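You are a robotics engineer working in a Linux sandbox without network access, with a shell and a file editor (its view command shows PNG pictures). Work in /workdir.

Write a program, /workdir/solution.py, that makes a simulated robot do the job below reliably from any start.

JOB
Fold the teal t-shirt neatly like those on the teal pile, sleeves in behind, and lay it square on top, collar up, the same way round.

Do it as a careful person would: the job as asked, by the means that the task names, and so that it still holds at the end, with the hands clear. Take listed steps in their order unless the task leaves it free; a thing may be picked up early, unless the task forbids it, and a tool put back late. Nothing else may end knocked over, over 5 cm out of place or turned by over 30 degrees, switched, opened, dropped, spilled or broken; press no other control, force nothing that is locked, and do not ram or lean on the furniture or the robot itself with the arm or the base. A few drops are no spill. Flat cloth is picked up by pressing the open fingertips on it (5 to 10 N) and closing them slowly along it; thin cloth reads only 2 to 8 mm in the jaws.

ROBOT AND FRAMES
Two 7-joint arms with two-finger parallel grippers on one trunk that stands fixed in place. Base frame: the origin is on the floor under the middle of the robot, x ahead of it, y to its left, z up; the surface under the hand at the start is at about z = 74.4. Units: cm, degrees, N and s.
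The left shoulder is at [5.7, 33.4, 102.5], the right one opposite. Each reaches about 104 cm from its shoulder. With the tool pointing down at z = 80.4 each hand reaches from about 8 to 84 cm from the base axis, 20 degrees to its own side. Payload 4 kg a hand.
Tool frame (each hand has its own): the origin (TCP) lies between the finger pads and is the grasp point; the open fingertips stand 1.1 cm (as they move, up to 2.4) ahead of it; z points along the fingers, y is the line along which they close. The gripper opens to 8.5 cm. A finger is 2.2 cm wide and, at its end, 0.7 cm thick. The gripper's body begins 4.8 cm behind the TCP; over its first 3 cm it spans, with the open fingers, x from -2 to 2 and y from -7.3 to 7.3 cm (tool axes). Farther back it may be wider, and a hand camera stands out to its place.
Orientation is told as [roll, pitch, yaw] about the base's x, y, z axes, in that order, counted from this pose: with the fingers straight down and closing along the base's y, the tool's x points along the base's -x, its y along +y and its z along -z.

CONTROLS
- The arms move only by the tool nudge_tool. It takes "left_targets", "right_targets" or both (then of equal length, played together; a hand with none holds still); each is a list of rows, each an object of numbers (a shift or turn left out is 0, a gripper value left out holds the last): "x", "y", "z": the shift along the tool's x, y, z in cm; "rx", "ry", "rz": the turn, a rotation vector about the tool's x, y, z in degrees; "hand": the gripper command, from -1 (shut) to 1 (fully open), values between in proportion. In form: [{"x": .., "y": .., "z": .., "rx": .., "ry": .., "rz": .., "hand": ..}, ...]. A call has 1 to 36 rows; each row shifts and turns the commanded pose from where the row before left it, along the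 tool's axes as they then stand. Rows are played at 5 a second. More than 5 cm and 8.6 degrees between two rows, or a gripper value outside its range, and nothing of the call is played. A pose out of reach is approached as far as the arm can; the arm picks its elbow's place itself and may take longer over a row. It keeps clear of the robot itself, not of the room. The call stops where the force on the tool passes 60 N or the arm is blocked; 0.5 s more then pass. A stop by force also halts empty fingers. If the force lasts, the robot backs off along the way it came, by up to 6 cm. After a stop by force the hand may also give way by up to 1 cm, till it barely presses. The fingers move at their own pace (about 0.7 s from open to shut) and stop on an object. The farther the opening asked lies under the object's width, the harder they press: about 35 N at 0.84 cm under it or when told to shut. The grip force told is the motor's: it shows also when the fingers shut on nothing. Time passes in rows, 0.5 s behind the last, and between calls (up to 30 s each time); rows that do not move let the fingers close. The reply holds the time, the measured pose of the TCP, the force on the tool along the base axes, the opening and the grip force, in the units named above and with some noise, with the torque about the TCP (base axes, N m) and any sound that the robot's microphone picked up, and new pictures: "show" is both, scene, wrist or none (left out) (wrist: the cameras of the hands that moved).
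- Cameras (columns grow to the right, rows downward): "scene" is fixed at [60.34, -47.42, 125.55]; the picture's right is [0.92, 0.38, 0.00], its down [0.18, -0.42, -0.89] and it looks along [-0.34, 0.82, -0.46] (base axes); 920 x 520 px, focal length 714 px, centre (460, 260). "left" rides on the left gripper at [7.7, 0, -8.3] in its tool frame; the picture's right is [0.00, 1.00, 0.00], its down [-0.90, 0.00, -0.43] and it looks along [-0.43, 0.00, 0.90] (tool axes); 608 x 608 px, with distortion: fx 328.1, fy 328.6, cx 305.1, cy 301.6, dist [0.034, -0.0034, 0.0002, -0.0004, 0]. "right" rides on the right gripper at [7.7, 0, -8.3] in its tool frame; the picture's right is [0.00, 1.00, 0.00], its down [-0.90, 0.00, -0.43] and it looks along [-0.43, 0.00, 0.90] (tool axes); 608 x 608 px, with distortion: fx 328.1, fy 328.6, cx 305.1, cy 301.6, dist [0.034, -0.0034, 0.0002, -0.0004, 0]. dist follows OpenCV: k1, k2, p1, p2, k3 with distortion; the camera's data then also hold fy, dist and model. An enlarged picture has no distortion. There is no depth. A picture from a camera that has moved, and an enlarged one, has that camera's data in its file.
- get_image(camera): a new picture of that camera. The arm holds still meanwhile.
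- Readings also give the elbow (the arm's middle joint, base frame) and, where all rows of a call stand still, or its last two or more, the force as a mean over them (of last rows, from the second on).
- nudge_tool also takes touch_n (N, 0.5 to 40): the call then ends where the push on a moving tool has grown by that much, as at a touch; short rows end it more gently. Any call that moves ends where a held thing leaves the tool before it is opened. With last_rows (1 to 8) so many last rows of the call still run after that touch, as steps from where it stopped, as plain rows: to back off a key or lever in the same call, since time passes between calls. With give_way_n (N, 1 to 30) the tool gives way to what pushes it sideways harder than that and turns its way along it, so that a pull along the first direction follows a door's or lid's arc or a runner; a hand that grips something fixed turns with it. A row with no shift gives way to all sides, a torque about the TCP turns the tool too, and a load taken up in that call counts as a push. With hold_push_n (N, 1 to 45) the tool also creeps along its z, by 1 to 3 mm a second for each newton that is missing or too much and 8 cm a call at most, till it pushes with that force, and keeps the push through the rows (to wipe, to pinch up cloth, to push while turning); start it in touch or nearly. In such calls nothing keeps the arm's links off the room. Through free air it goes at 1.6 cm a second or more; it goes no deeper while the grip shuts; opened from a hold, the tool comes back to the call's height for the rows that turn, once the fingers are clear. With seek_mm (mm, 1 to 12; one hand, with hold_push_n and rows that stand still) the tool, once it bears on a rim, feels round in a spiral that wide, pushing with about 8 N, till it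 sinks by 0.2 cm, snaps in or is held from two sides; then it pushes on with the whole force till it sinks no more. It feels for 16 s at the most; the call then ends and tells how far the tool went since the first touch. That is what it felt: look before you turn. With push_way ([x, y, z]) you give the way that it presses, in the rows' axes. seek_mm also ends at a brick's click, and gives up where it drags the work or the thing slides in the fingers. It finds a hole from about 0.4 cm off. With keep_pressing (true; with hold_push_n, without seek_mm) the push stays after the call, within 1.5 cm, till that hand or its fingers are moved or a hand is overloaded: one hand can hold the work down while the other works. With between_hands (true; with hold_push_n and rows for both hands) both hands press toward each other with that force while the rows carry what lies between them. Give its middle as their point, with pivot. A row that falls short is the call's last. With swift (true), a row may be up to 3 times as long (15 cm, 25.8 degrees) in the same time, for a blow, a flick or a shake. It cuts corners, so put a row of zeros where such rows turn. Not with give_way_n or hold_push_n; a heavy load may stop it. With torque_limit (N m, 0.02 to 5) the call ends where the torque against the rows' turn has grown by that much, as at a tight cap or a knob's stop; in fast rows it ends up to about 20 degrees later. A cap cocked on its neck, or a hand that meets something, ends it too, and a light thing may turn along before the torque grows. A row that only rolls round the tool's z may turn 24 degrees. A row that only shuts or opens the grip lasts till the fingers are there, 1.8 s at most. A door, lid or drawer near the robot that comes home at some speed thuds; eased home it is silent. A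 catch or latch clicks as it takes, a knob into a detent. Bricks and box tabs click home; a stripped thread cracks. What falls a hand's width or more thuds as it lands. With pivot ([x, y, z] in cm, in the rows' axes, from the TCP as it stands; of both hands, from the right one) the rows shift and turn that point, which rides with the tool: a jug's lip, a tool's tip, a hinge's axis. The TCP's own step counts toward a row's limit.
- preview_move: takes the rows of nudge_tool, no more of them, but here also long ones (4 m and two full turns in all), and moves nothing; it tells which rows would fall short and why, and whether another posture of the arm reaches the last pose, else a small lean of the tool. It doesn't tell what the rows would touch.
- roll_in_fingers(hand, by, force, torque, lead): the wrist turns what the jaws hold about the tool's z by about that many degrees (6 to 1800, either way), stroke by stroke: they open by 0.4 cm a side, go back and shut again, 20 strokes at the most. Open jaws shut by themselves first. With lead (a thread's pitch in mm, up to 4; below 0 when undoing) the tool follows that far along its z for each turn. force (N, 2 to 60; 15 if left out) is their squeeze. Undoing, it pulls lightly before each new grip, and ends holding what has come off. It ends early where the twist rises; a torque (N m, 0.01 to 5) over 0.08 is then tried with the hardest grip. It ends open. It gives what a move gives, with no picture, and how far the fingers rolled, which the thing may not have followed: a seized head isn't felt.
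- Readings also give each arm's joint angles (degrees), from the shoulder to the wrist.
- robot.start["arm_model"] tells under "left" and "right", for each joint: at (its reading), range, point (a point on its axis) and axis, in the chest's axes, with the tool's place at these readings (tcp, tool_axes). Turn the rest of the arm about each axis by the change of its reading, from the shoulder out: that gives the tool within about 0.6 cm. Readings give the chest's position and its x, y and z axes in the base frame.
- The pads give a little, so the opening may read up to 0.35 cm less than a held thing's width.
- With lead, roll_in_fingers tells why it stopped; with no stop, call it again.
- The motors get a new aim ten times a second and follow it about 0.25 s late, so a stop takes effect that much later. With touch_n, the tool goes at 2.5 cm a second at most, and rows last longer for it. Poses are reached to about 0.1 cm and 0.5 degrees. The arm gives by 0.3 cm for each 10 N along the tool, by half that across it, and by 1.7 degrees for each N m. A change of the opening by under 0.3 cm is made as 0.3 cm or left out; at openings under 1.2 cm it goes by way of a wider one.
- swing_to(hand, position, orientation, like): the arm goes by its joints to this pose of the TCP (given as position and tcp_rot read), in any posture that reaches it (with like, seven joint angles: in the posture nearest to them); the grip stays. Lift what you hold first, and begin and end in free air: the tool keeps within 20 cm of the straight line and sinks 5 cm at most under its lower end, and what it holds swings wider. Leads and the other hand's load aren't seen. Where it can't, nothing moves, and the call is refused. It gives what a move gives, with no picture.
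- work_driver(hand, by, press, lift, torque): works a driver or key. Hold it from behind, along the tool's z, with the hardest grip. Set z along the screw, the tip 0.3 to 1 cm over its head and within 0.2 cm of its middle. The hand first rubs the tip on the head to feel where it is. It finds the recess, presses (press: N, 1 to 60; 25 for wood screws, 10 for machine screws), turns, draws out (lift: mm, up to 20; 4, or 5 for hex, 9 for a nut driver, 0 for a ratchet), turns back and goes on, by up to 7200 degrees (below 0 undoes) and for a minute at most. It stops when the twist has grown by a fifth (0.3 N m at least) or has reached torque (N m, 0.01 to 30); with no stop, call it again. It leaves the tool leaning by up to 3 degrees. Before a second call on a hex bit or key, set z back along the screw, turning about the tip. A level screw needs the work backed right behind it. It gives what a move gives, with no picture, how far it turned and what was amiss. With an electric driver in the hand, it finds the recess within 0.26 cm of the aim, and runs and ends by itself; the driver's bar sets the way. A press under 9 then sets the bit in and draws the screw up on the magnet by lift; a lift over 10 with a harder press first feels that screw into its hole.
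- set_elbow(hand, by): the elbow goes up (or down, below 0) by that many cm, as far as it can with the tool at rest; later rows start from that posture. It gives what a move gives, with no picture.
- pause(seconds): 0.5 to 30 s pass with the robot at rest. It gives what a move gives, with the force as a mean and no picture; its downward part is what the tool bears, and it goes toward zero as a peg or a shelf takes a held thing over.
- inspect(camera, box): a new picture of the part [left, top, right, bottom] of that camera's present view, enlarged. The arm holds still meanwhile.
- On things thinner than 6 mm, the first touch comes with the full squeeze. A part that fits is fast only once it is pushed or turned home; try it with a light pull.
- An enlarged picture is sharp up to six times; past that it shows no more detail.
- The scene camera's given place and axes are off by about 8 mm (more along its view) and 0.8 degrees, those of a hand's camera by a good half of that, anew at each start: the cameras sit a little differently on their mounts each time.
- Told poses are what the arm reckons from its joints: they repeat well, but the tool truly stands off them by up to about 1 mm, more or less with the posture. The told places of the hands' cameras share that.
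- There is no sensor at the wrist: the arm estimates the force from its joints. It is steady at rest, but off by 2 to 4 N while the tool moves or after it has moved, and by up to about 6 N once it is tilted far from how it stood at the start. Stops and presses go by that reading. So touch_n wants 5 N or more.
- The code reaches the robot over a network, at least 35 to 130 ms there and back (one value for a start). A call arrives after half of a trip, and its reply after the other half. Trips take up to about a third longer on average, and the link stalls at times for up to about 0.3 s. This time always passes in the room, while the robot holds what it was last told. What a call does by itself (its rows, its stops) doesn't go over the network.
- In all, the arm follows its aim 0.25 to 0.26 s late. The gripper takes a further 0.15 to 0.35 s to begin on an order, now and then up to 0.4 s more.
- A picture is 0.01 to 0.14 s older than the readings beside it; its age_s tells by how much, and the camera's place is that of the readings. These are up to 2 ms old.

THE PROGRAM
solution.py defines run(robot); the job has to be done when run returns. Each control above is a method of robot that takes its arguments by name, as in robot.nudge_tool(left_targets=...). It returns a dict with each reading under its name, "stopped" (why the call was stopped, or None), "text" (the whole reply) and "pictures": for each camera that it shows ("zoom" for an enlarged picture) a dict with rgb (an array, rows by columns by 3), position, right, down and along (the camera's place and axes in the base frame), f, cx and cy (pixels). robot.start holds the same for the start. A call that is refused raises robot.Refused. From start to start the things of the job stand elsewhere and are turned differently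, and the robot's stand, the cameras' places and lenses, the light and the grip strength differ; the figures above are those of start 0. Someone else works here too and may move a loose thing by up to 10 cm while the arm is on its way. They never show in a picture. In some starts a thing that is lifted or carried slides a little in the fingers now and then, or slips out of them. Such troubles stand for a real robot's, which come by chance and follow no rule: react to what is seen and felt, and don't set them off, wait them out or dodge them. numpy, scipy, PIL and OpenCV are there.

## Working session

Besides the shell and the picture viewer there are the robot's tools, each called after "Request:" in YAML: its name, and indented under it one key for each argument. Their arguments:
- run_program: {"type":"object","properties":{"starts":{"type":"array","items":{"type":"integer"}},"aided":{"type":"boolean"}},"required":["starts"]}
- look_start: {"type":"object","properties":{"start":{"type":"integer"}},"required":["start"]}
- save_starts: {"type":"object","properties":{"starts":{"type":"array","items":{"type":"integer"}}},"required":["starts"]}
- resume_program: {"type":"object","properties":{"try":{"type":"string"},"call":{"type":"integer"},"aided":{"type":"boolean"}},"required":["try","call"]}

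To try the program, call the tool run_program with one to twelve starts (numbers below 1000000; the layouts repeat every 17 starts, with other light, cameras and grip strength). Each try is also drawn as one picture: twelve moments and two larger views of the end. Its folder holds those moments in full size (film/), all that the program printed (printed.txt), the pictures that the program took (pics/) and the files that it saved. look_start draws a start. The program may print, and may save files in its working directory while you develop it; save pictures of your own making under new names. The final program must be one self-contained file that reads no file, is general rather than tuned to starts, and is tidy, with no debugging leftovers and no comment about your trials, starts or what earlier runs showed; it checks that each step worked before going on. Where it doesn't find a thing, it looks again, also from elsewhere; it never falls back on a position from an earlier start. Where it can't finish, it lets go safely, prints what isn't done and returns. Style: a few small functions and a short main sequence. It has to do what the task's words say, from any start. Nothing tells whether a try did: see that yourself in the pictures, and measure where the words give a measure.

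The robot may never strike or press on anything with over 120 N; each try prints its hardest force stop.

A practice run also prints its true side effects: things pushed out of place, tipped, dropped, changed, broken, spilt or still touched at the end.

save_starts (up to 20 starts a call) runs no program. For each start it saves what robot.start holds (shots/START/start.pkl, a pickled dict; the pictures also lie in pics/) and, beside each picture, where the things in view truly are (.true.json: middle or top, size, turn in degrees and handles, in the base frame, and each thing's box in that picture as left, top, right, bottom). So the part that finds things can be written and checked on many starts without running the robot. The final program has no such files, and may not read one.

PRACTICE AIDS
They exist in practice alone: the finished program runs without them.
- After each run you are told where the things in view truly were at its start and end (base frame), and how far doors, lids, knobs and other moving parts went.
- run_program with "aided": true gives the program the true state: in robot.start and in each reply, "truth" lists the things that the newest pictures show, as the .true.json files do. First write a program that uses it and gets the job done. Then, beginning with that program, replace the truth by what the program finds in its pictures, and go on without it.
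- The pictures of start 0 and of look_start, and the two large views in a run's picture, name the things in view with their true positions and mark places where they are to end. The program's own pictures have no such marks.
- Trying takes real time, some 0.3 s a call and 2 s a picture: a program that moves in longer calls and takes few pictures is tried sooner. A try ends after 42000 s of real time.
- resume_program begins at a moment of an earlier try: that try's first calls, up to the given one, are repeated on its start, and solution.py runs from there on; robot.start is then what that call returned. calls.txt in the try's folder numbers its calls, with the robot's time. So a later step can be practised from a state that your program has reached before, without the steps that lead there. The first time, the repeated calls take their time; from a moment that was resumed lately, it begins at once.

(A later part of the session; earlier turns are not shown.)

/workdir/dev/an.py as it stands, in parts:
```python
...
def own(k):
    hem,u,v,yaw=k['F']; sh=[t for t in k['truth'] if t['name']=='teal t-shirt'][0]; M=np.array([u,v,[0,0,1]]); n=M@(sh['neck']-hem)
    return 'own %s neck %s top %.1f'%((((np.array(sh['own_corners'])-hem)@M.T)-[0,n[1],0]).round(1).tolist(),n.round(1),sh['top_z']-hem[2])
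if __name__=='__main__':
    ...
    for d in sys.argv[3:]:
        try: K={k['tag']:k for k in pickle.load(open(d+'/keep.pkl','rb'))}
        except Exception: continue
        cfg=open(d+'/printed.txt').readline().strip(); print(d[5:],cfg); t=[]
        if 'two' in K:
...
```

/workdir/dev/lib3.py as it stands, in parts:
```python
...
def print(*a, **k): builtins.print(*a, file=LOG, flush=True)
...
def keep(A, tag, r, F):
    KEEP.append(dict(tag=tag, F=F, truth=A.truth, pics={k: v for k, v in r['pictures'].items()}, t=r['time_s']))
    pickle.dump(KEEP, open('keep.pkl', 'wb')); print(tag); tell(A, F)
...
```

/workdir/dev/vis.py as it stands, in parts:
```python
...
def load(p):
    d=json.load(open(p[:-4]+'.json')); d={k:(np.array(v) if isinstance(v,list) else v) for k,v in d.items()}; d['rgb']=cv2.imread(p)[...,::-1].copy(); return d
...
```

Request:
run_program:
  starts: [34,18,20,26,27,29,30,31,32,33,45,38]
  aided: true

```text
start 34: the program ran to its end; ended at 93 s after 25 calls; force stops 0; side effects: none; picture: runs/009_start34/film.png
truly, at the start (base frame, cm): teal t-shirt middle [52.0, 16.7, 73.8], its own corners (two of the hem, then the upper outer ends) [[31.3, 31.4, 73.8], [31.8, 1.2, 73.9], [62.5, -6.2, 73.9], [61.7, 39.9, 73.9]], the middle of its top edge [70.0, 17.0, 73.8], 100% lying open; folded teal t-shirt middle [52.4, -32.5, 78.7], turned -103.0 degrees; folded teal t-shirt middle [51.9, -33.3, 76.6], turned -102.0 degrees; folded teal t-shirt middle [52.5, -32.8, 74.6], turned -104.0 degrees
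truly, at the end (base frame, cm): teal t-shirt middle [51.6, -32.9, 80.9], its own corners (two of the hem, then the upper outer ends) [[61.9, -29.6, 80.5], [58.7, -39.0, 81.0], [58.6, -34.3, 80.6], [56.1, -35.0, 80.2]], the middle of its top edge [61.0, -34.5, 80.2], 30% lying open; folded teal t-shirt middle [52.4, -32.5, 78.7], turned -103.0 degrees; folded teal t-shirt middle [51.9, -33.3, 76.6], turned -102.0 degrees; folded teal t-shirt middle [52.5, -32.8, 74.6], turned -104.0 degrees
cfg zip 2.6 4

start 18: the program ran to its end; ended at 91 s after 25 calls; force stops 0; side effects: none; picture: runs/009_start18/film.png
truly, at the start (base frame, cm): teal t-shirt middle [50.8, 3.5, 75.1], its own corners (two of the hem, then the upper outer ends) [[30.2, 18.5, 75.1], [30.4, -11.6, 75.1], [61.0, -19.5, 75.2], [60.8, 26.6, 75.2]], the middle of its top edge [68.8, 3.6, 75.1], 100% lying open; folded teal t-shirt middle [49.8, -38.8, 80.0], turned -83.0 degrees; folded teal t-shirt middle [49.8, -39.2, 77.9], turned -82.0 degrees; folded teal t-shirt middle [50.3, -38.5, 75.9], turned -84.0 degrees
truly, at the end (base frame, cm): teal t-shirt middle [48.9, -39.1, 82.1], its own corners (two of the hem, then the upper outer ends) [[56.3, -31.4, 81.9], [57.6, -44.9, 82.0], [55.6, -39.0, 81.5], [54.9, -35.9, 81.5]], the middle of its top edge [59.0, -38.3, 81.2], 32% lying open; folded teal t-shirt middle [49.8, -38.8, 80.0], turned -83.0 degrees; folded teal t-shirt middle [49.8, -39.2, 77.9], turned -82.0 degrees; folded teal t-shirt middle [50.3, -38.5, 75.9], turned -84.0 degrees
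cfg zip 3.4 4

start 20: the program ran to its end; ended at 90 s after 25 calls; force stops 0; side effects: none; picture: runs/009_start20/film.png
truly, at the start (base frame, cm): teal t-shirt middle [52.8, 5.6, 74.0], its own corners (two of the hem, then the upper outer ends) [[32.6, 21.1, 73.9], [32.0, -9.0, 74.0], [62.4, -17.6, 74.0], [63.4, 28.4, 74.0]], the middle of its top edge [70.8, 5.2, 73.9], 100% lying open; folded teal t-shirt middle [38.7, -40.7, 78.8], turned -96.0 degrees; folded teal t-shirt middle [38.6, -41.4, 76.7], turned -95.0 degrees; folded teal t-shirt middle [39.1, -40.9, 74.7], turned -97.0 degrees
truly, at the end (base frame, cm): teal t-shirt middle [37.9, -40.6, 81.0], its own corners (two of the hem, then the upper outer ends) [[47.0, -35.2, 80.3], [45.5, -45.1, 81.2], [44.5, -40.2, 80.6], [42.9, -41.0, 80.3]], the middle of its top edge [47.2, -41.7, 79.7], 30% lying open; folded teal t-shirt middle [37.0, -40.5, 78.8], turned -96.0 degrees; folded teal t-shirt middle [38.6, -41.4, 76.7], turned -95.0 degrees; folded teal t-shirt middle [39.1, -40.9, 74.7], turned -97.0 degrees
cfg zip 4.2 4

start 26: the program ran to its end; ended at 99 s after 25 calls; force stops 0; side effects: none; picture: runs/009_start26/film.png
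truly, at the start (base frame, cm): teal t-shirt middle [50.6, 12.6, 73.6], its own corners (two of the hem, then the upper outer ends) [[29.7, 27.1, 73.5], [30.4, -3.0, 73.6], [61.2, -10.2, 73.6], [60.1, 35.8, 73.6]], the middle of its top edge [68.6, 13.0, 73.5], 100% lying open; folded teal t-shirt middle [49.1, -27.7, 78.4], turned -68.0 degrees; folded teal t-shirt middle [49.1, -28.0, 76.4], turned -67.0 degrees; folded teal t-shirt middle [49.4, -27.2, 74.3], turned -70.0 degrees
truly, at the end (base frame, cm): teal t-shirt middle [48.3, -28.2, 80.4], its own corners (two of the hem, then the upper outer ends) [[54.3, -19.1, 80.4], [58.5, -30.6, 80.5], [53.7, -26.5, 80.3], [53.1, -25.4, 79.9]], the middle of its top edge [57.4, -24.9, 80.2], 32% lying open; folded teal t-shirt middle [49.0, -27.7, 78.4], turned -68.0 degrees; folded teal t-shirt middle [49.1, -28.0, 76.4], turned -67.0 degrees; folded teal t-shirt middle [49.4, -27.2, 74.3], turned -70.0 degrees
cfg zip 3.4 5.5

start 27: the program ran to its end; ended at 87 s after 25 calls; force stops 0; side effects: none; picture: runs/009_start27/film.png
truly, at the start (base frame, cm): teal t-shirt middle [54.5, -9.5, 74.3], its own corners (two of the hem, then the upper outer ends) [[31.0, 0.2, 74.2], [38.2, -29.0, 74.3], [69.8, -29.4, 74.4], [58.8, 15.3, 74.3]], the middle of its top edge [72.0, -5.2, 74.2], 100% lying open; folded teal t-shirt middle [54.7, -44.6, 79.1], turned -84.0 degrees; folded teal t-shirt middle [54.7, -45.0, 77.1], turned -83.0 degrees; folded teal t-shirt middle [55.2, -44.3, 75.1], turned -86.0 degrees
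truly, at the end (base frame, cm): teal t-shirt middle [54.0, -44.6, 81.3], its own corners (two of the hem, then the upper outer ends) [[61.6, -37.5, 79.9], [62.9, -48.5, 81.3], [59.1, -41.8, 81.7], [58.2, -45.8, 80.7]], the middle of its top edge [63.5, -43.7, 79.7], 29% lying open; folded teal t-shirt middle [52.0, -44.9, 79.1], turned -84.0 degrees; folded teal t-shirt middle [54.6, -45.0, 77.1], turned -83.0 degrees; folded teal t-shirt middle [55.2, -44.3, 75.1], turned -86.0 degrees
cfg roll 2.6 5.5
SHORT left 21.6 58.6
SHORT right 14.3 58.6

start 29: the program ran to its end; ended at 85 s after 25 calls; force stops 0; side effects: none; picture: runs/009_start29/film.png
truly, at the start (base frame, cm): teal t-shirt middle [49.3, 14.5, 74.6], its own corners (two of the hem, then the upper outer ends) [[29.8, 30.7, 74.6], [28.0, 0.7, 74.7], [58.0, -9.1, 74.7], [60.8, 36.8, 74.7]], the middle of its top edge [67.3, 13.3, 74.6], 100% lying open; folded teal t-shirt middle [47.8, -29.9, 79.5], turned -57.0 degrees; folded teal t-shirt middle [47.9, -31.1, 77.4], turned -56.0 degrees; folded teal t-shirt middle [48.0, -30.1, 75.4], turned -59.0 degrees
truly, at the end (base frame, cm): teal t-shirt middle [47.2, -30.7, 81.6], its own corners (two of the hem, then the upper outer ends) [[49.4, -19.3, 81.3], [55.9, -29.8, 81.4], [52.0, -25.5, 81.4], [51.2, -29.4, 81.1]], the middle of its top edge [55.8, -25.6, 80.7], 31% lying open; folded teal t-shirt middle [47.8, -29.9, 79.5], turned -57.0 degrees; folded teal t-shirt middle [47.9, -31.1, 77.4], turned -56.0 degrees; folded teal t-shirt middle [48.0, -30.1, 75.4], turned -59.0 degrees
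cfg roll 3.4 4
SHORT left 1.7 24.9
SHORT right 2.4 24.9
SHORT left 15.5 27.0
SHORT right 18.9 27.0

start 30: the program ran to its end; ended at 95 s after 25 calls; force stops 0; side effects: none; picture: runs/009_start30/film.png
truly, at the start (base frame, cm): teal t-shirt middle [50.8, 16.8, 74.9], its own corners (two of the hem, then the upper outer ends) [[26.8, 25.1, 74.8], [35.8, -3.7, 74.9], [67.3, -2.2, 74.9], [53.6, 41.8, 74.9]], the middle of its top edge [68.1, 22.2, 74.8], 100% lying open; folded teal t-shirt middle [48.1, -23.4, 79.7], turned -111.0 degrees; folded teal t-shirt middle [47.4, -24.1, 77.7], turned -110.0 degrees; folded teal t-shirt middle [48.1, -23.7, 75.6], turned -112.0 degrees
truly, at the end (base frame, cm): teal t-shirt middle [47.5, -22.7, 81.9], its own corners (two of the hem, then the upper outer ends) [[57.9, -19.0, 81.5], [54.2, -27.8, 81.8], [53.3, -21.0, 81.8], [52.6, -24.5, 81.3]], the middle of its top edge [57.1, -25.6, 80.9], 30% lying open; folded teal t-shirt middle [48.1, -23.4, 79.7], turned -111.0 degrees; folded teal t-shirt middle [47.4, -24.1, 77.7], turned -110.0 degrees; folded teal t-shirt middle [48.1, -23.7, 75.6], turned -112.0 degrees
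cfg roll 4.2 5.5

start 31: the program ran to its end; ended at 99 s after 25 calls; force stops 0; side effects: none; picture: runs/009_start31/film.png
truly, at the start (base frame, cm): teal t-shirt middle [55.9, -9.3, 74.6], its own corners (two of the hem, then the upper outer ends) [[36.5, 7.2, 74.5], [34.5, -22.9, 74.6], [64.5, -32.9, 74.7], [67.6, 13.0, 74.7]], the middle of its top edge [73.9, -10.5, 74.5], 100% lying open; folded teal t-shirt middle [37.8, -47.2, 79.4], turned -80.0 degrees; folded teal t-shirt middle [37.8, -47.6, 77.4], turned -79.0 degrees; folded teal t-shirt middle [38.2, -46.8, 75.4], turned -81.0 degrees
truly, at the end (base frame, cm): teal t-shirt middle [36.9, -47.7, 81.5], its own corners (two of the hem, then the upper outer ends) [[43.4, -38.5, 79.4], [46.2, -52.9, 79.1], [42.3, -45.0, 81.6], [42.7, -46.4, 81.1]], the middle of its top edge [45.8, -46.4, 79.0], 30% lying open; folded teal t-shirt middle [33.8, -48.0, 79.4], turned -77.0 degrees; folded teal t-shirt middle [37.8, -47.6, 77.4], turned -79.0 degrees; folded teal t-shirt middle [38.2, -46.8, 75.4], turned -81.0 degrees
cfg roll 2.6 4
SHORT right 1.4 38.3
SHORT left 11.7 40.7
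SHORT right 19.6 40.7

start 32: the program ran to its end; ended at 91 s after 25 calls; force stops 0; side effects: none; picture: runs/009_start32/film.png
truly, at the start (base frame, cm): teal t-shirt middle [49.5, 11.9, 74.6], its own corners (two of the hem, then the upper outer ends) [[31.6, 29.9, 74.5], [26.9, 0.2, 74.6], [55.9, -12.4, 74.6], [63.0, 33.1, 74.6]], the middle of its top edge [67.3, 9.2, 74.5], 100% lying open; folded teal t-shirt middle [42.2, -28.0, 79.4], turned -103.0 degrees; folded teal t-shirt middle [41.9, -28.7, 77.4], turned -102.0 degrees; folded teal t-shirt middle [42.5, -28.2, 75.3], turned -105.0 degrees
truly, at the end (base frame, cm): teal t-shirt middle [41.6, -27.3, 81.6], its own corners (two of the hem, then the upper outer ends) [[52.0, -20.2, 80.9], [48.6, -34.4, 81.4], [45.9, -29.3, 81.2], [45.9, -27.6, 81.1]], the middle of its top edge [51.1, -28.8, 80.6], 31% lying open; folded teal t-shirt middle [42.2, -28.0, 79.4], turned -103.0 degrees; folded teal t-shirt middle [41.9, -28.7, 77.4], turned -102.0 degrees; folded teal t-shirt middle [42.5, -28.2, 75.3], turned -105.0 degrees
cfg taut 2.6 5.5

start 33: the program ran to its end; ended at 92 s after 25 calls; force stops 0; side effects: none; picture: runs/009_start33/film.png
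truly, at the start (base frame, cm): teal t-shirt middle [53.3, -6.3, 73.5], its own corners (two of the hem, then the upper outer ends) [[29.3, 2.2, 73.5], [38.1, -26.6, 73.5], [69.7, -25.4, 73.6], [56.3, 18.7, 73.6]], the middle of its top edge [70.6, -1.1, 73.4], 100% lying open; folded teal t-shirt middle [44.2, -49.6, 78.4], turned -70.0 degrees; folded teal t-shirt middle [44.2, -50.0, 76.3], turned -69.0 degrees; folded teal t-shirt middle [44.5, -49.1, 74.3], turned -71.0 degrees
truly, at the end (base frame, cm): teal t-shirt middle [43.5, -50.1, 80.5], its own corners (two of the hem, then the upper outer ends) [[49.1, -41.6, 80.4], [53.0, -52.4, 80.4], [47.5, -46.5, 80.2], [47.1, -44.8, 79.9]], the middle of its top edge [53.2, -47.1, 79.5], 31% lying open; folded teal t-shirt middle [44.2, -49.6, 78.4], turned -70.0 degrees; folded teal t-shirt middle [44.2, -50.0, 76.3], turned -69.0 degrees; folded teal t-shirt middle [44.5, -49.1, 74.3], turned -71.0 degrees
cfg taut 3.4 5.5

start 45: the program ran to its end; ended at 80 s after 25 calls; force stops 0; side effects: none; picture: runs/009_start45/film.png
truly, at the start (base frame, cm): teal t-shirt middle [45.2, -3.7, 73.7], its own corners (two of the hem, then the upper outer ends) [[24.7, 11.3, 73.7], [24.7, -18.8, 73.7], [55.3, -26.7, 73.8], [55.2, 19.4, 73.8]], the middle of its top edge [63.2, -3.6, 73.7], 100% lying open; folded teal t-shirt middle [36.8, -37.5, 78.6], turned -88.0 degrees; folded teal t-shirt middle [36.8, -37.9, 76.5], turned -87.0 degrees; folded teal t-shirt middle [37.3, -37.3, 74.5], turned -89.0 degrees
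truly, at the end (base frame, cm): teal t-shirt middle [35.6, -37.7, 80.8], its own corners (two of the hem, then the upper outer ends) [[44.4, -31.5, 80.2], [44.1, -42.2, 80.6], [42.0, -36.8, 80.8], [40.1, -38.2, 80.1]], the middle of its top edge [45.2, -37.5, 79.8], 30% lying open; folded teal t-shirt middle [36.8, -37.5, 78.6], turned -88.0 degrees; folded teal t-shirt middle [36.8, -37.9, 76.5], turned -87.0 degrees; folded teal t-shirt middle [37.3, -37.3, 74.5], turned -89.0 degrees
cfg taut 4.2 4

start 38: the program ran to its end; ended at 82 s after 25 calls; force stops 0; side effects: none; picture: runs/009_start38/film.png
truly, at the start (base frame, cm): teal t-shirt middle [51.9, -9.6, 73.5], its own corners (two of the hem, then the upper outer ends) [[30.7, 4.4, 73.4], [32.2, -25.7, 73.5], [63.2, -32.1, 73.6], [60.8, 13.9, 73.6]], the middle of its top edge [69.9, -8.7, 73.4], 100% lying open; folded teal t-shirt middle [44.7, -51.6, 78.3], turned -116.0 degrees; folded teal t-shirt middle [44.0, -52.2, 76.3], turned -114.0 degrees; folded teal t-shirt middle [44.8, -51.8, 74.2], turned -117.0 degrees
truly, at the end (base frame, cm): teal t-shirt middle [44.1, -51.3, 80.5], its own corners (two of the hem, then the upper outer ends) [[54.3, -49.7, 80.1], [49.8, -60.0, 80.4], [50.2, -53.4, 80.2], [47.9, -52.8, 79.8]], the middle of its top edge [53.0, -55.4, 79.7], 31% lying open; folded teal t-shirt middle [44.7, -51.5, 78.3], turned -116.0 degrees; folded teal t-shirt middle [44.0, -52.2, 76.3], turned -114.0 degrees; folded teal t-shirt middle [44.8, -51.8, 74.2], turned -117.0 degrees
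cfg taut 4.2 5.5
```

```bash
cd /workdir; python dev/an.py /tmp/a.png 2 runs/009_start{34,31,27,32,18,29,26,33,20,45,30,38}; grep -h -A3 '!!!' runs/009_start27/log.txt | cut -c1-400 | head -8;  grep -h -A2 '!!!' runs/009_start29/log.txt | cut -c1-300 | head -3
```

```text
009_start34 cfg zip 2.6 4
  two 7.2/-8.5 7.5/-8.6 7.6/-8.6 7.9/-8.6 8.3/-8.4 own [[0.1, 1.6, 0.2], [0.5, -3.3, 0.2], [31.4, 3.2, 0.5], [31.0, -5.0, 0.1]] neck [38.   0.8  0.2] top 2.2
  end a -11.2..10.5 v -13.0..10.6 w [17.1 18.2 19.9 21.1]  [ 8.8 -0.   0.5] top 3.6
009_start31 cfg roll 2.6 4
  two 9.1/-9.2 8.2/-9.1 7.7/-8.9 7.6/-8.9 8.0/-8.8 own [[0.3, 5.5, 0.2], [0.3, -3.8, 0.2], [30.6, 3.7, 0.6], [30.7, -4.9, 0.2]] neck [38.2 -0.7  0.2] top 2.4
  end a -14.9..8.2 v -10.7..14.0 w [16.8 17.9 19.6 20.1]  [ 8.  -0.6 -1.5] top 3.6
009_start27 cfg roll 2.6 5.5
  two 8.6/-8.4 8.1/-8.6 7.6/-8.8 7.4/-9.0 7.5/-9.1 own [[0.3, 4.9, 0.2], [0.5, -2.6, 0.2], [31.0, 4.3, 0.9], [30.5, -4.9, 0.2]] neck [38.2  0.4  0.2] top 2.4
  end a -11.6..10.0 v -9.8..9.7 w [17.3 17.6 18.6 19.3]  [ 8.8 -0.  -0.5] top 3.5
009_start32 cfg taut 2.6 5.5
  two 8.4/-8.8 8.4/-8.9 8.4/-8.9 8.5/-8.6 9.0/-8.3 own [[0.0, 4.0, 0.2], [0.4, -3.7, 0.2], [31.3, 1.7, 1.8], [30.0, -3.1, 0.2]] neck [37.9  0.7  0.2] top 2.6
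  end a -14.8..10.8 v -13.3..11.4 w [17.4 17.9 19.5 20.6]  [8.9 1.2 0.2] top 3.3
009_start18 cfg zip 3.4 4
  two 7.7/-9.9 7.8/-9.7 8.1/-9.6 8.2/-9.7 8.6/-9.6 own [[0.7, 4.3, 0.2], [0.7, -3.8, 0.2], [31.1, 1.3, 0.5], [31.1, -2.5, 0.2]] neck [38.2  0.2  0.2] top 2.4
  end a -12.3..10.8 v -10.9..11.2 w [18.9 19.9 20.8 22. ]  [ 9.2 -0.6  0.2] top 4.6
009_start29 cfg roll 3.4 4
  two 8.1/-8.6 7.5/-8.6 7.3/-8.7 7.3/-8.6 7.8/-8.8 own [[0.4, 4.6, 0.2], [0.9, -2.3, 0.1], [31.4, 4.5, 0.7], [30.0, -2.6, 0.4]] neck [38.2 -1.   0.2] top 2.2
  end a -10.0..10.5 v -11.4..9.7 w [16.6 17.3 19.1 20.4]  [ 9.1 -0.8  0.2] top 3.6
009_start26 cfg zip 3.4 5.5
  two 8.4/-9.2 8.6/-9.2 8.7/-9.2 8.9/-9.2 9.4/-9.3 own [[0.2, 4.2, 0.2], [1.1, -5.5, 0.2], [30.8, 2.1, 0.5], [30.6, -3.0, 0.1]] neck [37.9  0.7  0.2] top 2.3
  end a -14.8..10.2 v -11.6..10.7 w [18.  18.6 20.4 21.9]  [ 8.7 -0.5  0.8] top 3.5
009_start33 cfg taut 3.4 5.5
  two 8.5/-8.7 8.4/-8.9 8.4/-9.1 8.4/-9.3 9.0/-9.2 own [[0.3, 4.9, 0.2], [0.5, -3.8, 0.2], [31.2, 3.3, 0.7], [30.9, -2.5, 0.2]] neck [38.1  0.4  0.2] top 2.3
  end a -14.8..10.6 v -9.8..10.2 w [18.4 18.5 19.  19.6]  [ 9.3 -0.7  0.1] top 3.3
009_start20 cfg zip 4.2 4
  two 8.8/-7.6 8.4/-7.8 8.1/-8.0 8.2/-8.2 8.5/-8.4 own [[0.2, 4.7, 0.2], [0.6, -1.7, 0.2], [31.2, 3.7, 0.6], [30.3, -3.7, 0.1]] neck [38.1  0.4  0.2] top 2.2
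  end a -14.3..9.6 v -10.6..13.6 w [16.9 18.1 19.7 20.8]  [ 8.6 -0.1 -0.1] top 3.9
009_start45 cfg taut 4.2 4
  two 7.6/-8.7 7.9/-8.8 7.8/-8.9 7.8/-9.0 8.0/-8.9 own [[-0.1, 3.1, 0.1], [0.3, -2.9, 0.2], [30.9, 4.3, 0.6], [28.3, -2.3, 0.1]] neck [37.9  0.4  0.2] top 2.1
  end a -14.9..10.5 v -11.7..10.2 w [17.1 18.2 20.  21.9]  [ 8.4 -0.3  0.2] top 3.9
009_start30 cfg roll 4.2 5.5
  two 8.4/-8.5 7.9/-8.4 7.7/-8.5 7.9/-8.5 8.1/-8.6 own [[0.2, 4.3, 0.2], [0.7, -2.5, 0.2], [31.1, 3.9, 0.6], [30.7, -4.3, 0.2]] neck [38.2  0.8  0.2] top 2.3
  end a -10.4..10.9 v -9.4..11.0 w [16.9 17.3 19.1 20.2]  [9.2 1.2 0.2] top 3.9
009_start38 cfg taut 4.2 5.5
  two 8.7/-8.0 8.8/-8.1 8.8/-8.2 9.2/-8.3 9.4/-8.3 own [[0.2, 4.1, 0.2], [0.4, -2.9, 0.2], [31.3, 3.9, 1.3], [29.3, -2.0, 0.2]] neck [38.   0.6  0.2] top 2.4
  end a -10.1..11.2 v -11.4..11.3 w [17.8 18.4 20.6 22.2]  [9.1 0.2 0.4] top 4.1
   !!! SHORT left 21.6 [60.8, 87.1, -46.8, 1.7, 52.1, 110.6, 105.1] time_s: 58.6
left_position: [39.1, -21.16, 77.29]
left_tcp_rot: [19.6, -0.3, 13.8]
left_ft_force: [2.6, 1.1, 0.5]
--
   !!! SHORT right 14.3 [-21.3, 78.6, -78.4, 68.2, 62.5, 64.5, 150.4] time_s: 58.6
left_position: [39.1, -21.16, 77.29]
left_tcp_rot: [19.6, -0.3, 13.8]
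   !!! SHORT left 1.7 [-35.7, 76.1, -77.0, 87.7, 67.2, 57.0, 136.4] time_s: 24.9
left_position: [63.17, 23.5, 78.59]
left_tcp_rot: [-20.2, -9.2, -0.4]
```

View /tmp/a.png

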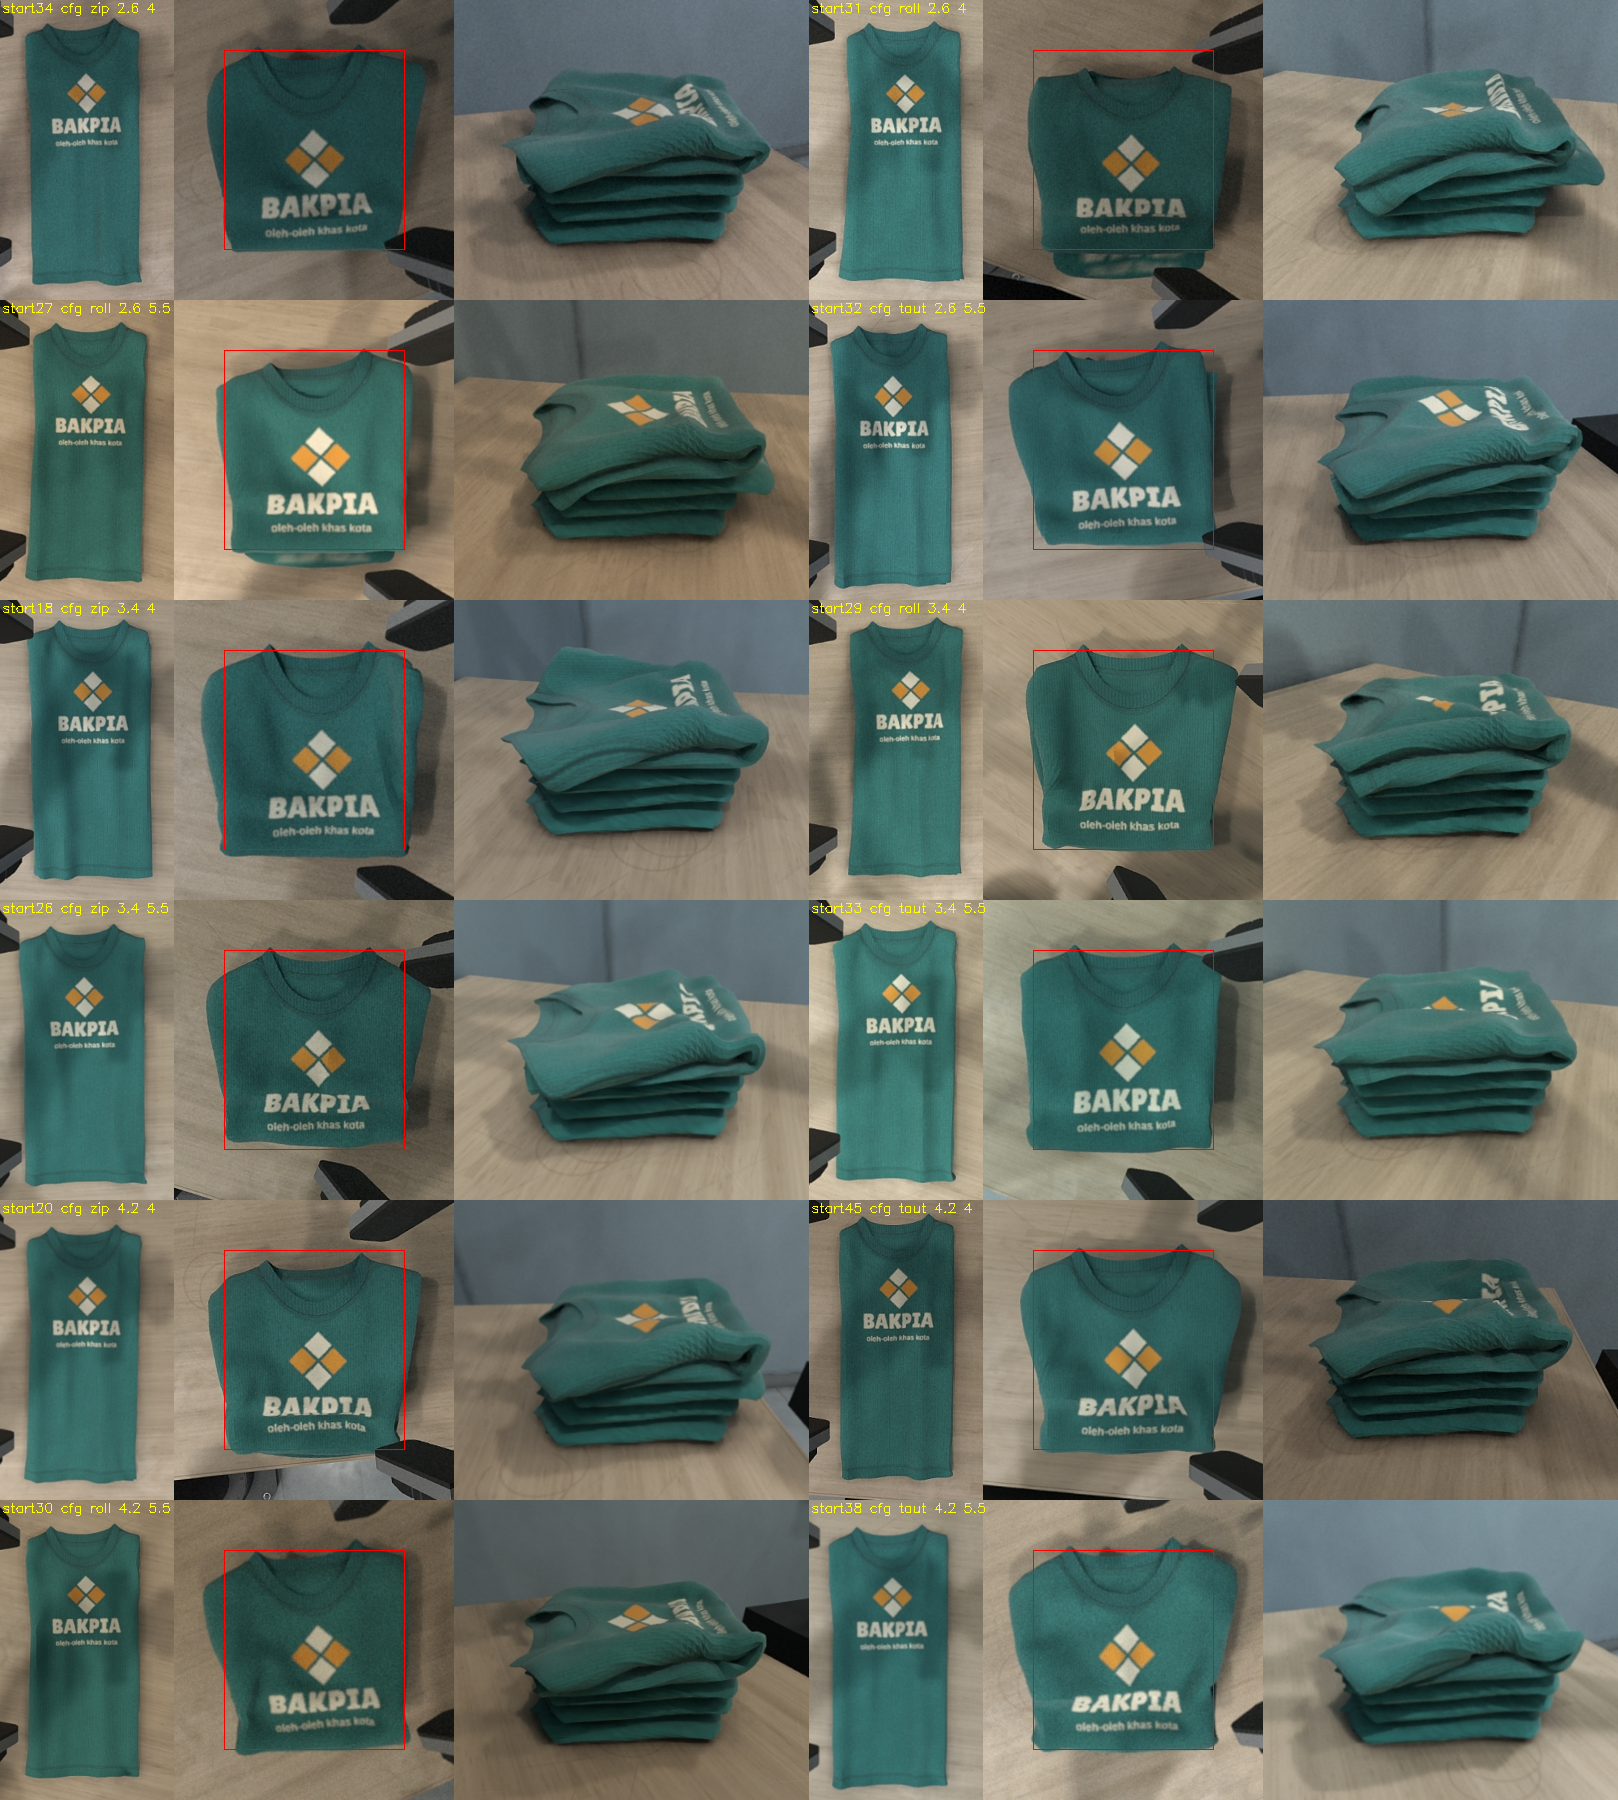

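```bash
cd /workdir && cat > dev/an2.py <<'EOF'
import sys,re; sys.path.insert(0,'dev')
from an import *
def st(k):
    hem,u,v,yaw=k['F']; sh=[t for t in k['truth'] if t['name']=='teal t-shirt'][0]; M=np.array([u,v,[0,0,1]]); return (np.array(sh['own_corners']+[sh['neck']])-hem)@M.T
for d in sys.argv[1:]:
    K={k['tag']:k for k in pickle.load(open(d+'/keep.pkl','rb'))}; L=open(d+'/log.txt').read().split('\n'); i=L.index('hover')
    s=[st(K[t]) for t in ('two','pinched','hover','end')]
    print(d[9:],open(d+'/printed.txt').readline().strip()[4:],'hemgap',[round(x[0,1]-x[1,1],1).item() for x in s],'slv',[round(x[3,1]-x[2,1],1).item() for x in s],'hover a',s[2][:,0].round(1),'z',s[2][:,2].round(1),re.findall(r'w\d\.\d+',L[i-1]))
EOF
python dev/an2.py runs/008_start{17,18,19,22} runs/009_start{34,31,27,32,18,29,26,33,20,45,30,38}
python - <<'EOF'
import sys; sys.path.insert(0,'/workdir/dev')
from an import *
T=[]
for s in (33,26,38,45):
    K={k['tag']:k for k in pickle.load(open(f'/workdir/runs/009_start{s}/keep.pkl','rb'))}
    T.append(np.hstack([cv2.resize(K[t]['pics'][c]['rgb'],(350 if c!='scene' else 620,350),interpolation=cv2.INTER_AREA) for t,c in (('pinched','left'),('hover','left'),('hover','right'),('hover','scene'))]))
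cv2.imwrite('/tmp/a.png',np.vstack(T)[...,::-1])
EOF
```

```text
start17 N A 5.5 hemgap [5.1, 6.0, 8.8, 9.9] slv [-9.0, -9.2, -5.4, -5.7] hover a [12.7 10.8 14.2 12.2 15.1] z [4.  5.6 8.7 7.9 3.8] ['w0.68', 'w0.72']
start18 N A 7.5 hemgap [10.1, 11.2, 8.6, 10.1] slv [-7.3, -7.5, -1.9, -2.1] hover a [11.7 11.5 13.7 11.5 14.8] z [6.3 5.6 9.3 7.9 5.6] ['w0.70', 'w0.66']
start19 N2 A 7.5 hemgap [3.9, 5.3, 8.3, 9.2] slv [-12.9, -12.9, -7.2, -7.6] hover a [11.5 11.8 13.8 12.7 15.2] z [5.4 6.  7.8 9.3 4.2] ['w0.76', 'w0.84']
start22 N2 A 5.5 hemgap [4.4, 5.7, 7.3, 9.1] slv [-10.2, -10.4, -3.4, -3.1] hover a [12.3 11.  13.8 11.6 15.2] z [4.5 5.1 9.4 7.6 4.5] ['w0.60', 'w0.68']
start34 zip 2.6 4 hemgap [4.9, 5.7, 9.2, 9.9] slv [-8.2, -8.3, -1.3, -1.2] hover a [13.6 12.4 15.2 13.7 17. ] z [2.8 4.  6.2 8.2 4.2] ['w0.56', 'w0.59']
start31 roll 2.6 4 hemgap [9.3, 9.5, 13.2, 14.7] slv [-8.6, -8.7, -1.3, -1.4] hover a [12.1 11.3 14.5 12.7 16.2] z [3.5 3.8 7.4 7.  3.5] ['w0.53', 'w0.65']
start27 roll 2.6 5.5 hemgap [7.5, 8.0, 10.1, 11.1] slv [-9.2, -9.1, -3.5, -3.9] hover a [12.8 12.2 14.6 11.5 16.7] z [4.3 4.5 9.2 9.3 4.9] ['w0.59', 'w0.67']
start32 taut 2.6 5.5 hemgap [7.7, 10.0, 12.7, 14.6] slv [-4.9, -5.0, 1.8, 1.7] hover a [13.2 12.  12.  11.6 16.4] z [4.4 4.6 8.7 8.8 5.1] ['w0.51', 'w0.73']
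start18 zip 3.4 4 hemgap [8.1, 8.7, 11.4, 13.6] slv [-3.8, -3.9, 2.6, 3.2] hover a [11.6 12.  13.1 13.2 15.7] z [4.1 4.6 6.8 7.  3.5] ['w0.59', 'w0.47']
start29 roll 3.4 4 hemgap [7.0, 7.3, 10.7, 12.3] slv [-7.1, -7.3, -2.9, -2.8] hover a [11.  11.7 13.6 11.8 14.2] z [4.2 4.5 6.9 8.5 3.5] ['w0.48', 'w0.53']
start26 zip 3.4 5.5 hemgap [9.7, 10.7, 9.8, 12.2] slv [-5.1, -5.1, 0.6, 1.2] hover a [12.9 12.3 15.1 13.8 16.2] z [4.  5.1 9.  8.7 5. ] ['w0.67', 'w0.67']
start33 taut 3.4 5.5 hemgap [8.7, 9.4, 9.7, 11.5] slv [-5.9, -5.9, 2.1, 1.7] hover a [12.4 11.4 13.4 11.9 16.7] z [4.7 4.9 9.3 8.3 4.6] ['w0.69', 'w0.72']
start20 zip 4.2 4 hemgap [6.4, 7.0, 8.7, 10.0] slv [-7.4, -7.4, -1.2, -1.0] hover a [11.2 12.5 14.5 12.9 16.3] z [4.  4.6 7.  8.1 3.7] ['w0.68', 'w0.65']
start45 taut 4.2 4 hemgap [6.0, 6.7, 9.4, 10.7] slv [-6.6, -6.5, -1.4, -1.3] hover a [12.1 11.9 14.4 12.6 15.2] z [3.6 4.1 7.6 8.7 4.4] ['w0.51', 'w0.58']
start30 roll 4.2 5.5 hemgap [6.9, 7.0, 9.7, 9.5] slv [-8.2, -8.2, -2.4, -3.5] hover a [12.8 12.4 14.3 12.7 17.9] z [4.5 4.9 9.  8.1 4.5] ['w0.68', 'w0.68']
start38 taut 4.2 5.5 hemgap [7.0, 7.9, 8.2, 11.2] slv [-5.9, -5.9, -0.8, -0.5] hover a [13.3 12.7 14.7 13.5 16.1] z [4.1 4.2 8.1 9.  4.9] ['w0.65', 'w0.61']
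```

View /tmp/a.png

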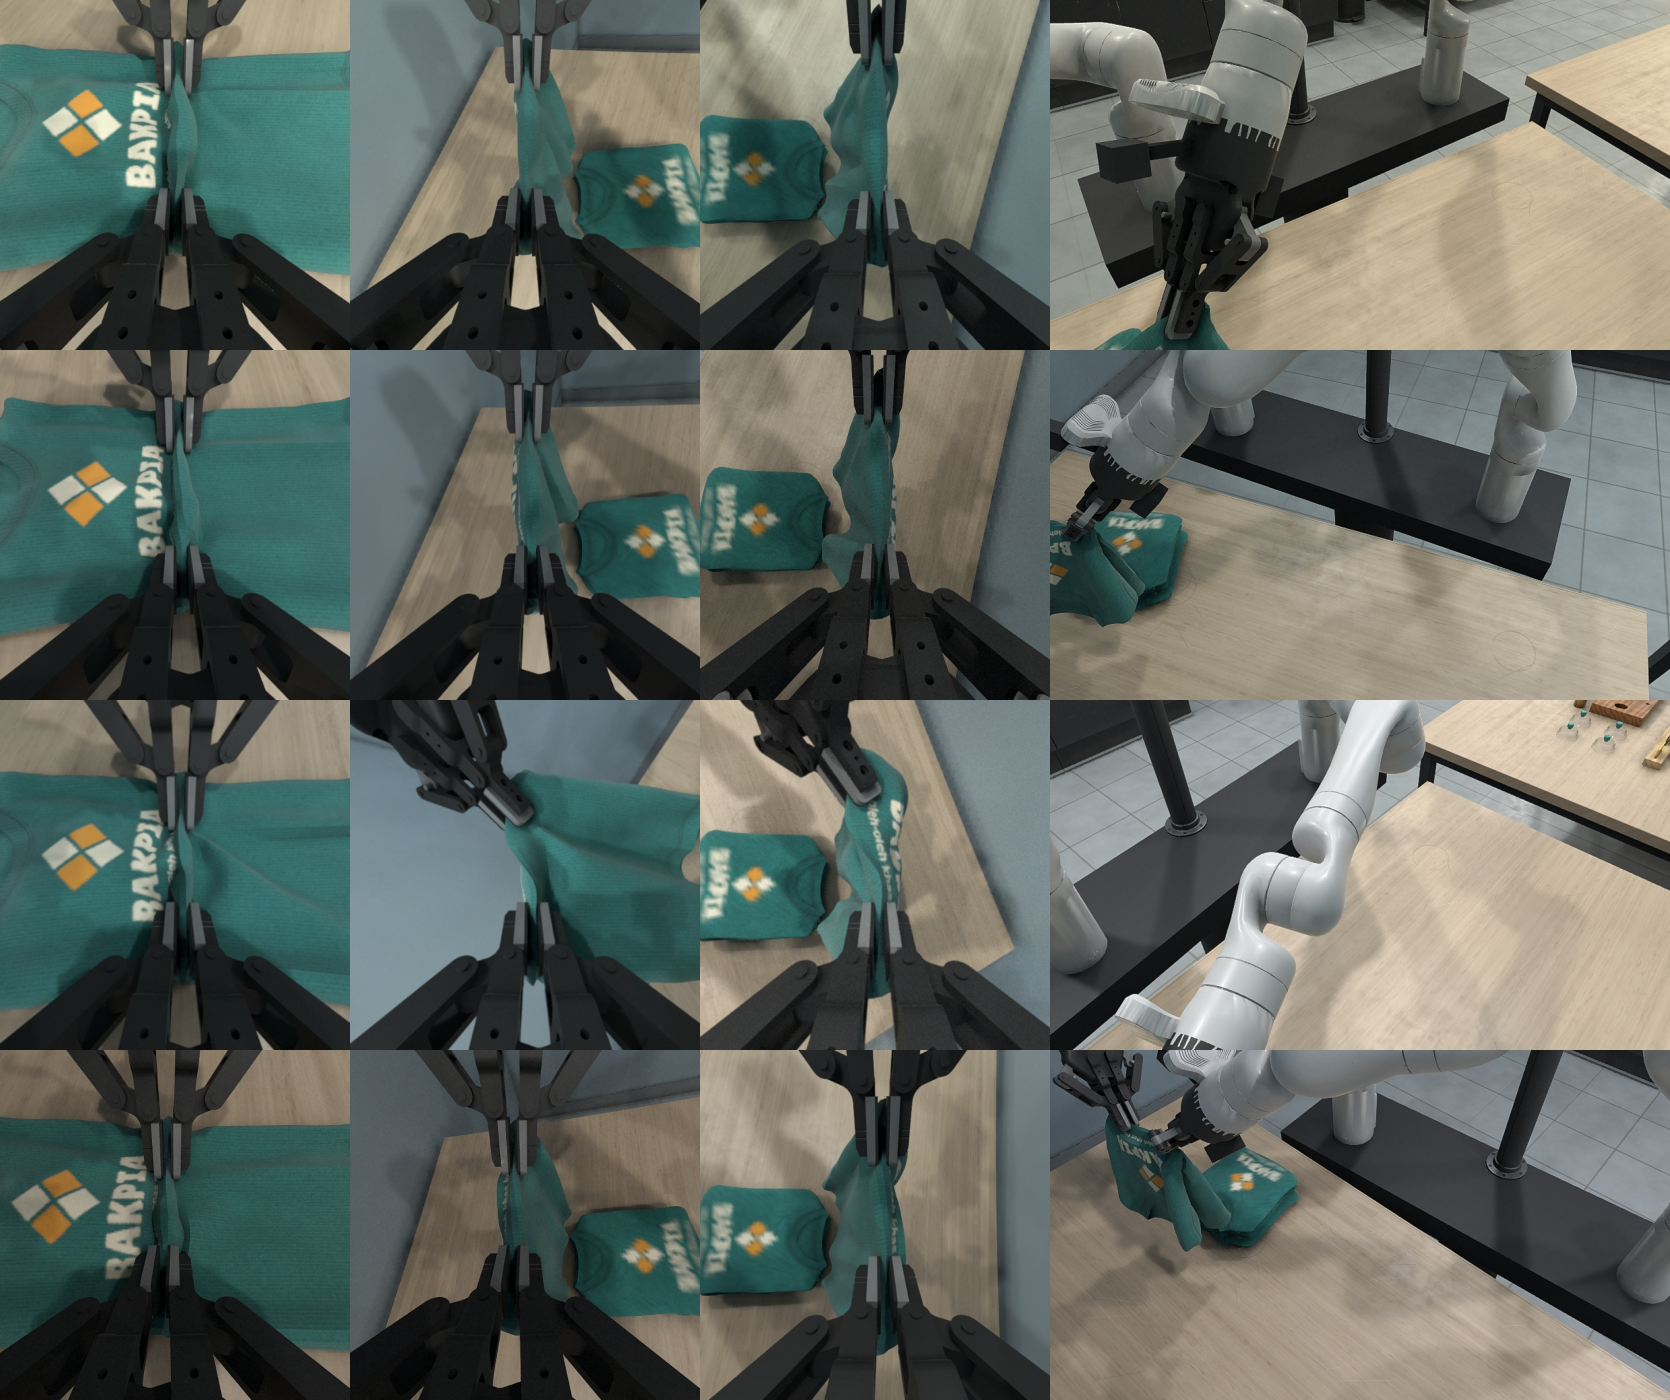

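```bash
cd /workdir && for s in 31 27 20 34 33 38; do grep -A2 '^hover' runs/009_start$s/log.txt | tail -1 | cut -c1-190; done; ls runs/009_start{31,27,20}/film | tr '\n' ' '; tail -6 runs/009_start31/calls.txt | tr '\n' ' '; tail -6 runs/009_start27/calls.txt| tr '\n' ' ';  tail -6 runs/009_start20/calls.txt| tr '\n' ' '; grep -h -i 'stop\|short:\|meet\|reach' runs/009_start{27,29,31}/log.txt | cut -c1-330 | sort | uniq | head
```

```text
go         t=92.5 l [28.41, -41.3, 84.25] [-0.1, 45.0, 100.2] F[1.3, -0.4, 2.2] w0.47 g22 | r [30.67, -55.29, 84.4] [0.0, 26.8, -80.2] F[1.4, 0.8, 0.3] w0.65 g14 | 
go         t=81.6 l [46.47, -38.2, 83.94] [-0.3, 44.9, 95.6] F[3.4, -1.9, 1.1] w0.59 g29 | r [47.96, -51.75, 84.08] [0.6, 26.9, -83.7] F[1.3, 1.5, 0.5] w0.67 g22 | 
go         t=84.4 l [31.13, -34.26, 83.7] [-0.6, 47.3, 83.4] F[2.0, -1.5, -0.1] w0.68 g8 | r [29.88, -44.72, 83.69] [0.1, 34.1, -96.3] F[1.0, -0.4, 3.4] w0.65 g10 | 
go         t=88.4 l [45.9, -24.1, 83.61] [-0.1, 45.1, 76.7] F[2.7, 0.0, 0.3] w0.53 g21 | r [43.05, -36.39, 83.64] [0.1, 26.8, -103.1] F[2.0, 3.0, 2.7] w0.59 g10 | 
go         t=85.5 l [34.77, -45.77, 83.16] [-0.5, 44.9, 110.0] F[1.0, 0.7, -2.6] w0.72 g14 | r [39.26, -58.08, 83.36] [0.1, 30.7, -69.9] F[2.4, -3.6, 1.0] w0.72 g14 | 
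go         t=76.4 l [40.49, -42.97, 83.09] [-7.7, 46.6, 58.3] F[0.5, -0.8, 4.4] w0.65 g21 | r [35.61, -52.89, 83.28] [0.1, 33.9, -116.0] F[1.1, -0.6, 1.9] w0.51 g34 | 
runs/009_start20/film: 00_0s.png 01_8s.png 02_22s.png 03_27s.png 04_34s.png 05_46s.png 06_55s.png 07_61s.png 08_72s.png 09_79s.png 10_90s.png 11_90s.png  runs/009_start27/film: 00_0s.png 01_8s.png 02_24s.png 03_30s.png 04_36s.png 05_49s.png 06_58s.png 07_62s.png 08_69s.png 09_76s.png 10_87s.png 11_87s.png  runs/009_start31/film: 00_0s.png 01_17s.png 02_32s.png 03_34s.png 04_40s.png 05_57s.png 06_61s.png 07_73s.png 08_79s.png 09_86s.png 10_99s.png 11_99s.png 20 82.3 s nudge_tool 21 86.2 s nudge_tool 22 92.5 s nudge_tool 23 93.9 s nudge_tool 24 96.0 s nudge_tool 25 98.6 s nudge_tool 20 72.0 s nudge_tool 21 76.1 s nudge_tool 22 81.6 s nudge_tool 23 82.9 s nudge_tool 24 85.7 s nudge_tool 25 87.2 s nudge_tool 20 74.9 s nudge_tool 21 79.0 s nudge_tool 22 84.4 s nudge_tool 23 85.9 s nudge_tool 24 87.9 s nudge_tool 25 89.8 s nudge_tool left hand out of reach, approached as far as the arm can: row 1 (row 1: joint 4 at its end (1 is at the shoulder); short by 3.1 cm and 0.0 degrees)
right hand out of reach, approached as far as the arm can: row 1 (row 1: joint 4 at its end (1 is at the shoulder); short by 1.1 cm and 0.0 degrees)
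right hand out of reach, approached as far as the arm can: row 15 (row 15: joint 4 at its end (1 is at the shoulder); short by 0.8 cm and 0.0 degrees)
right hand out of reach, approached as far as the arm can: row 16 (row 16: joint 4 at its end (1 is at the shoulder); short by 0.6 cm and 0.0 degrees)
right hand out of reach, approached as far as the arm can: row 2 (row 2: joint 4 at its end (1 is at the shoulder); short by 3.1 cm and 0.0 degrees)
```

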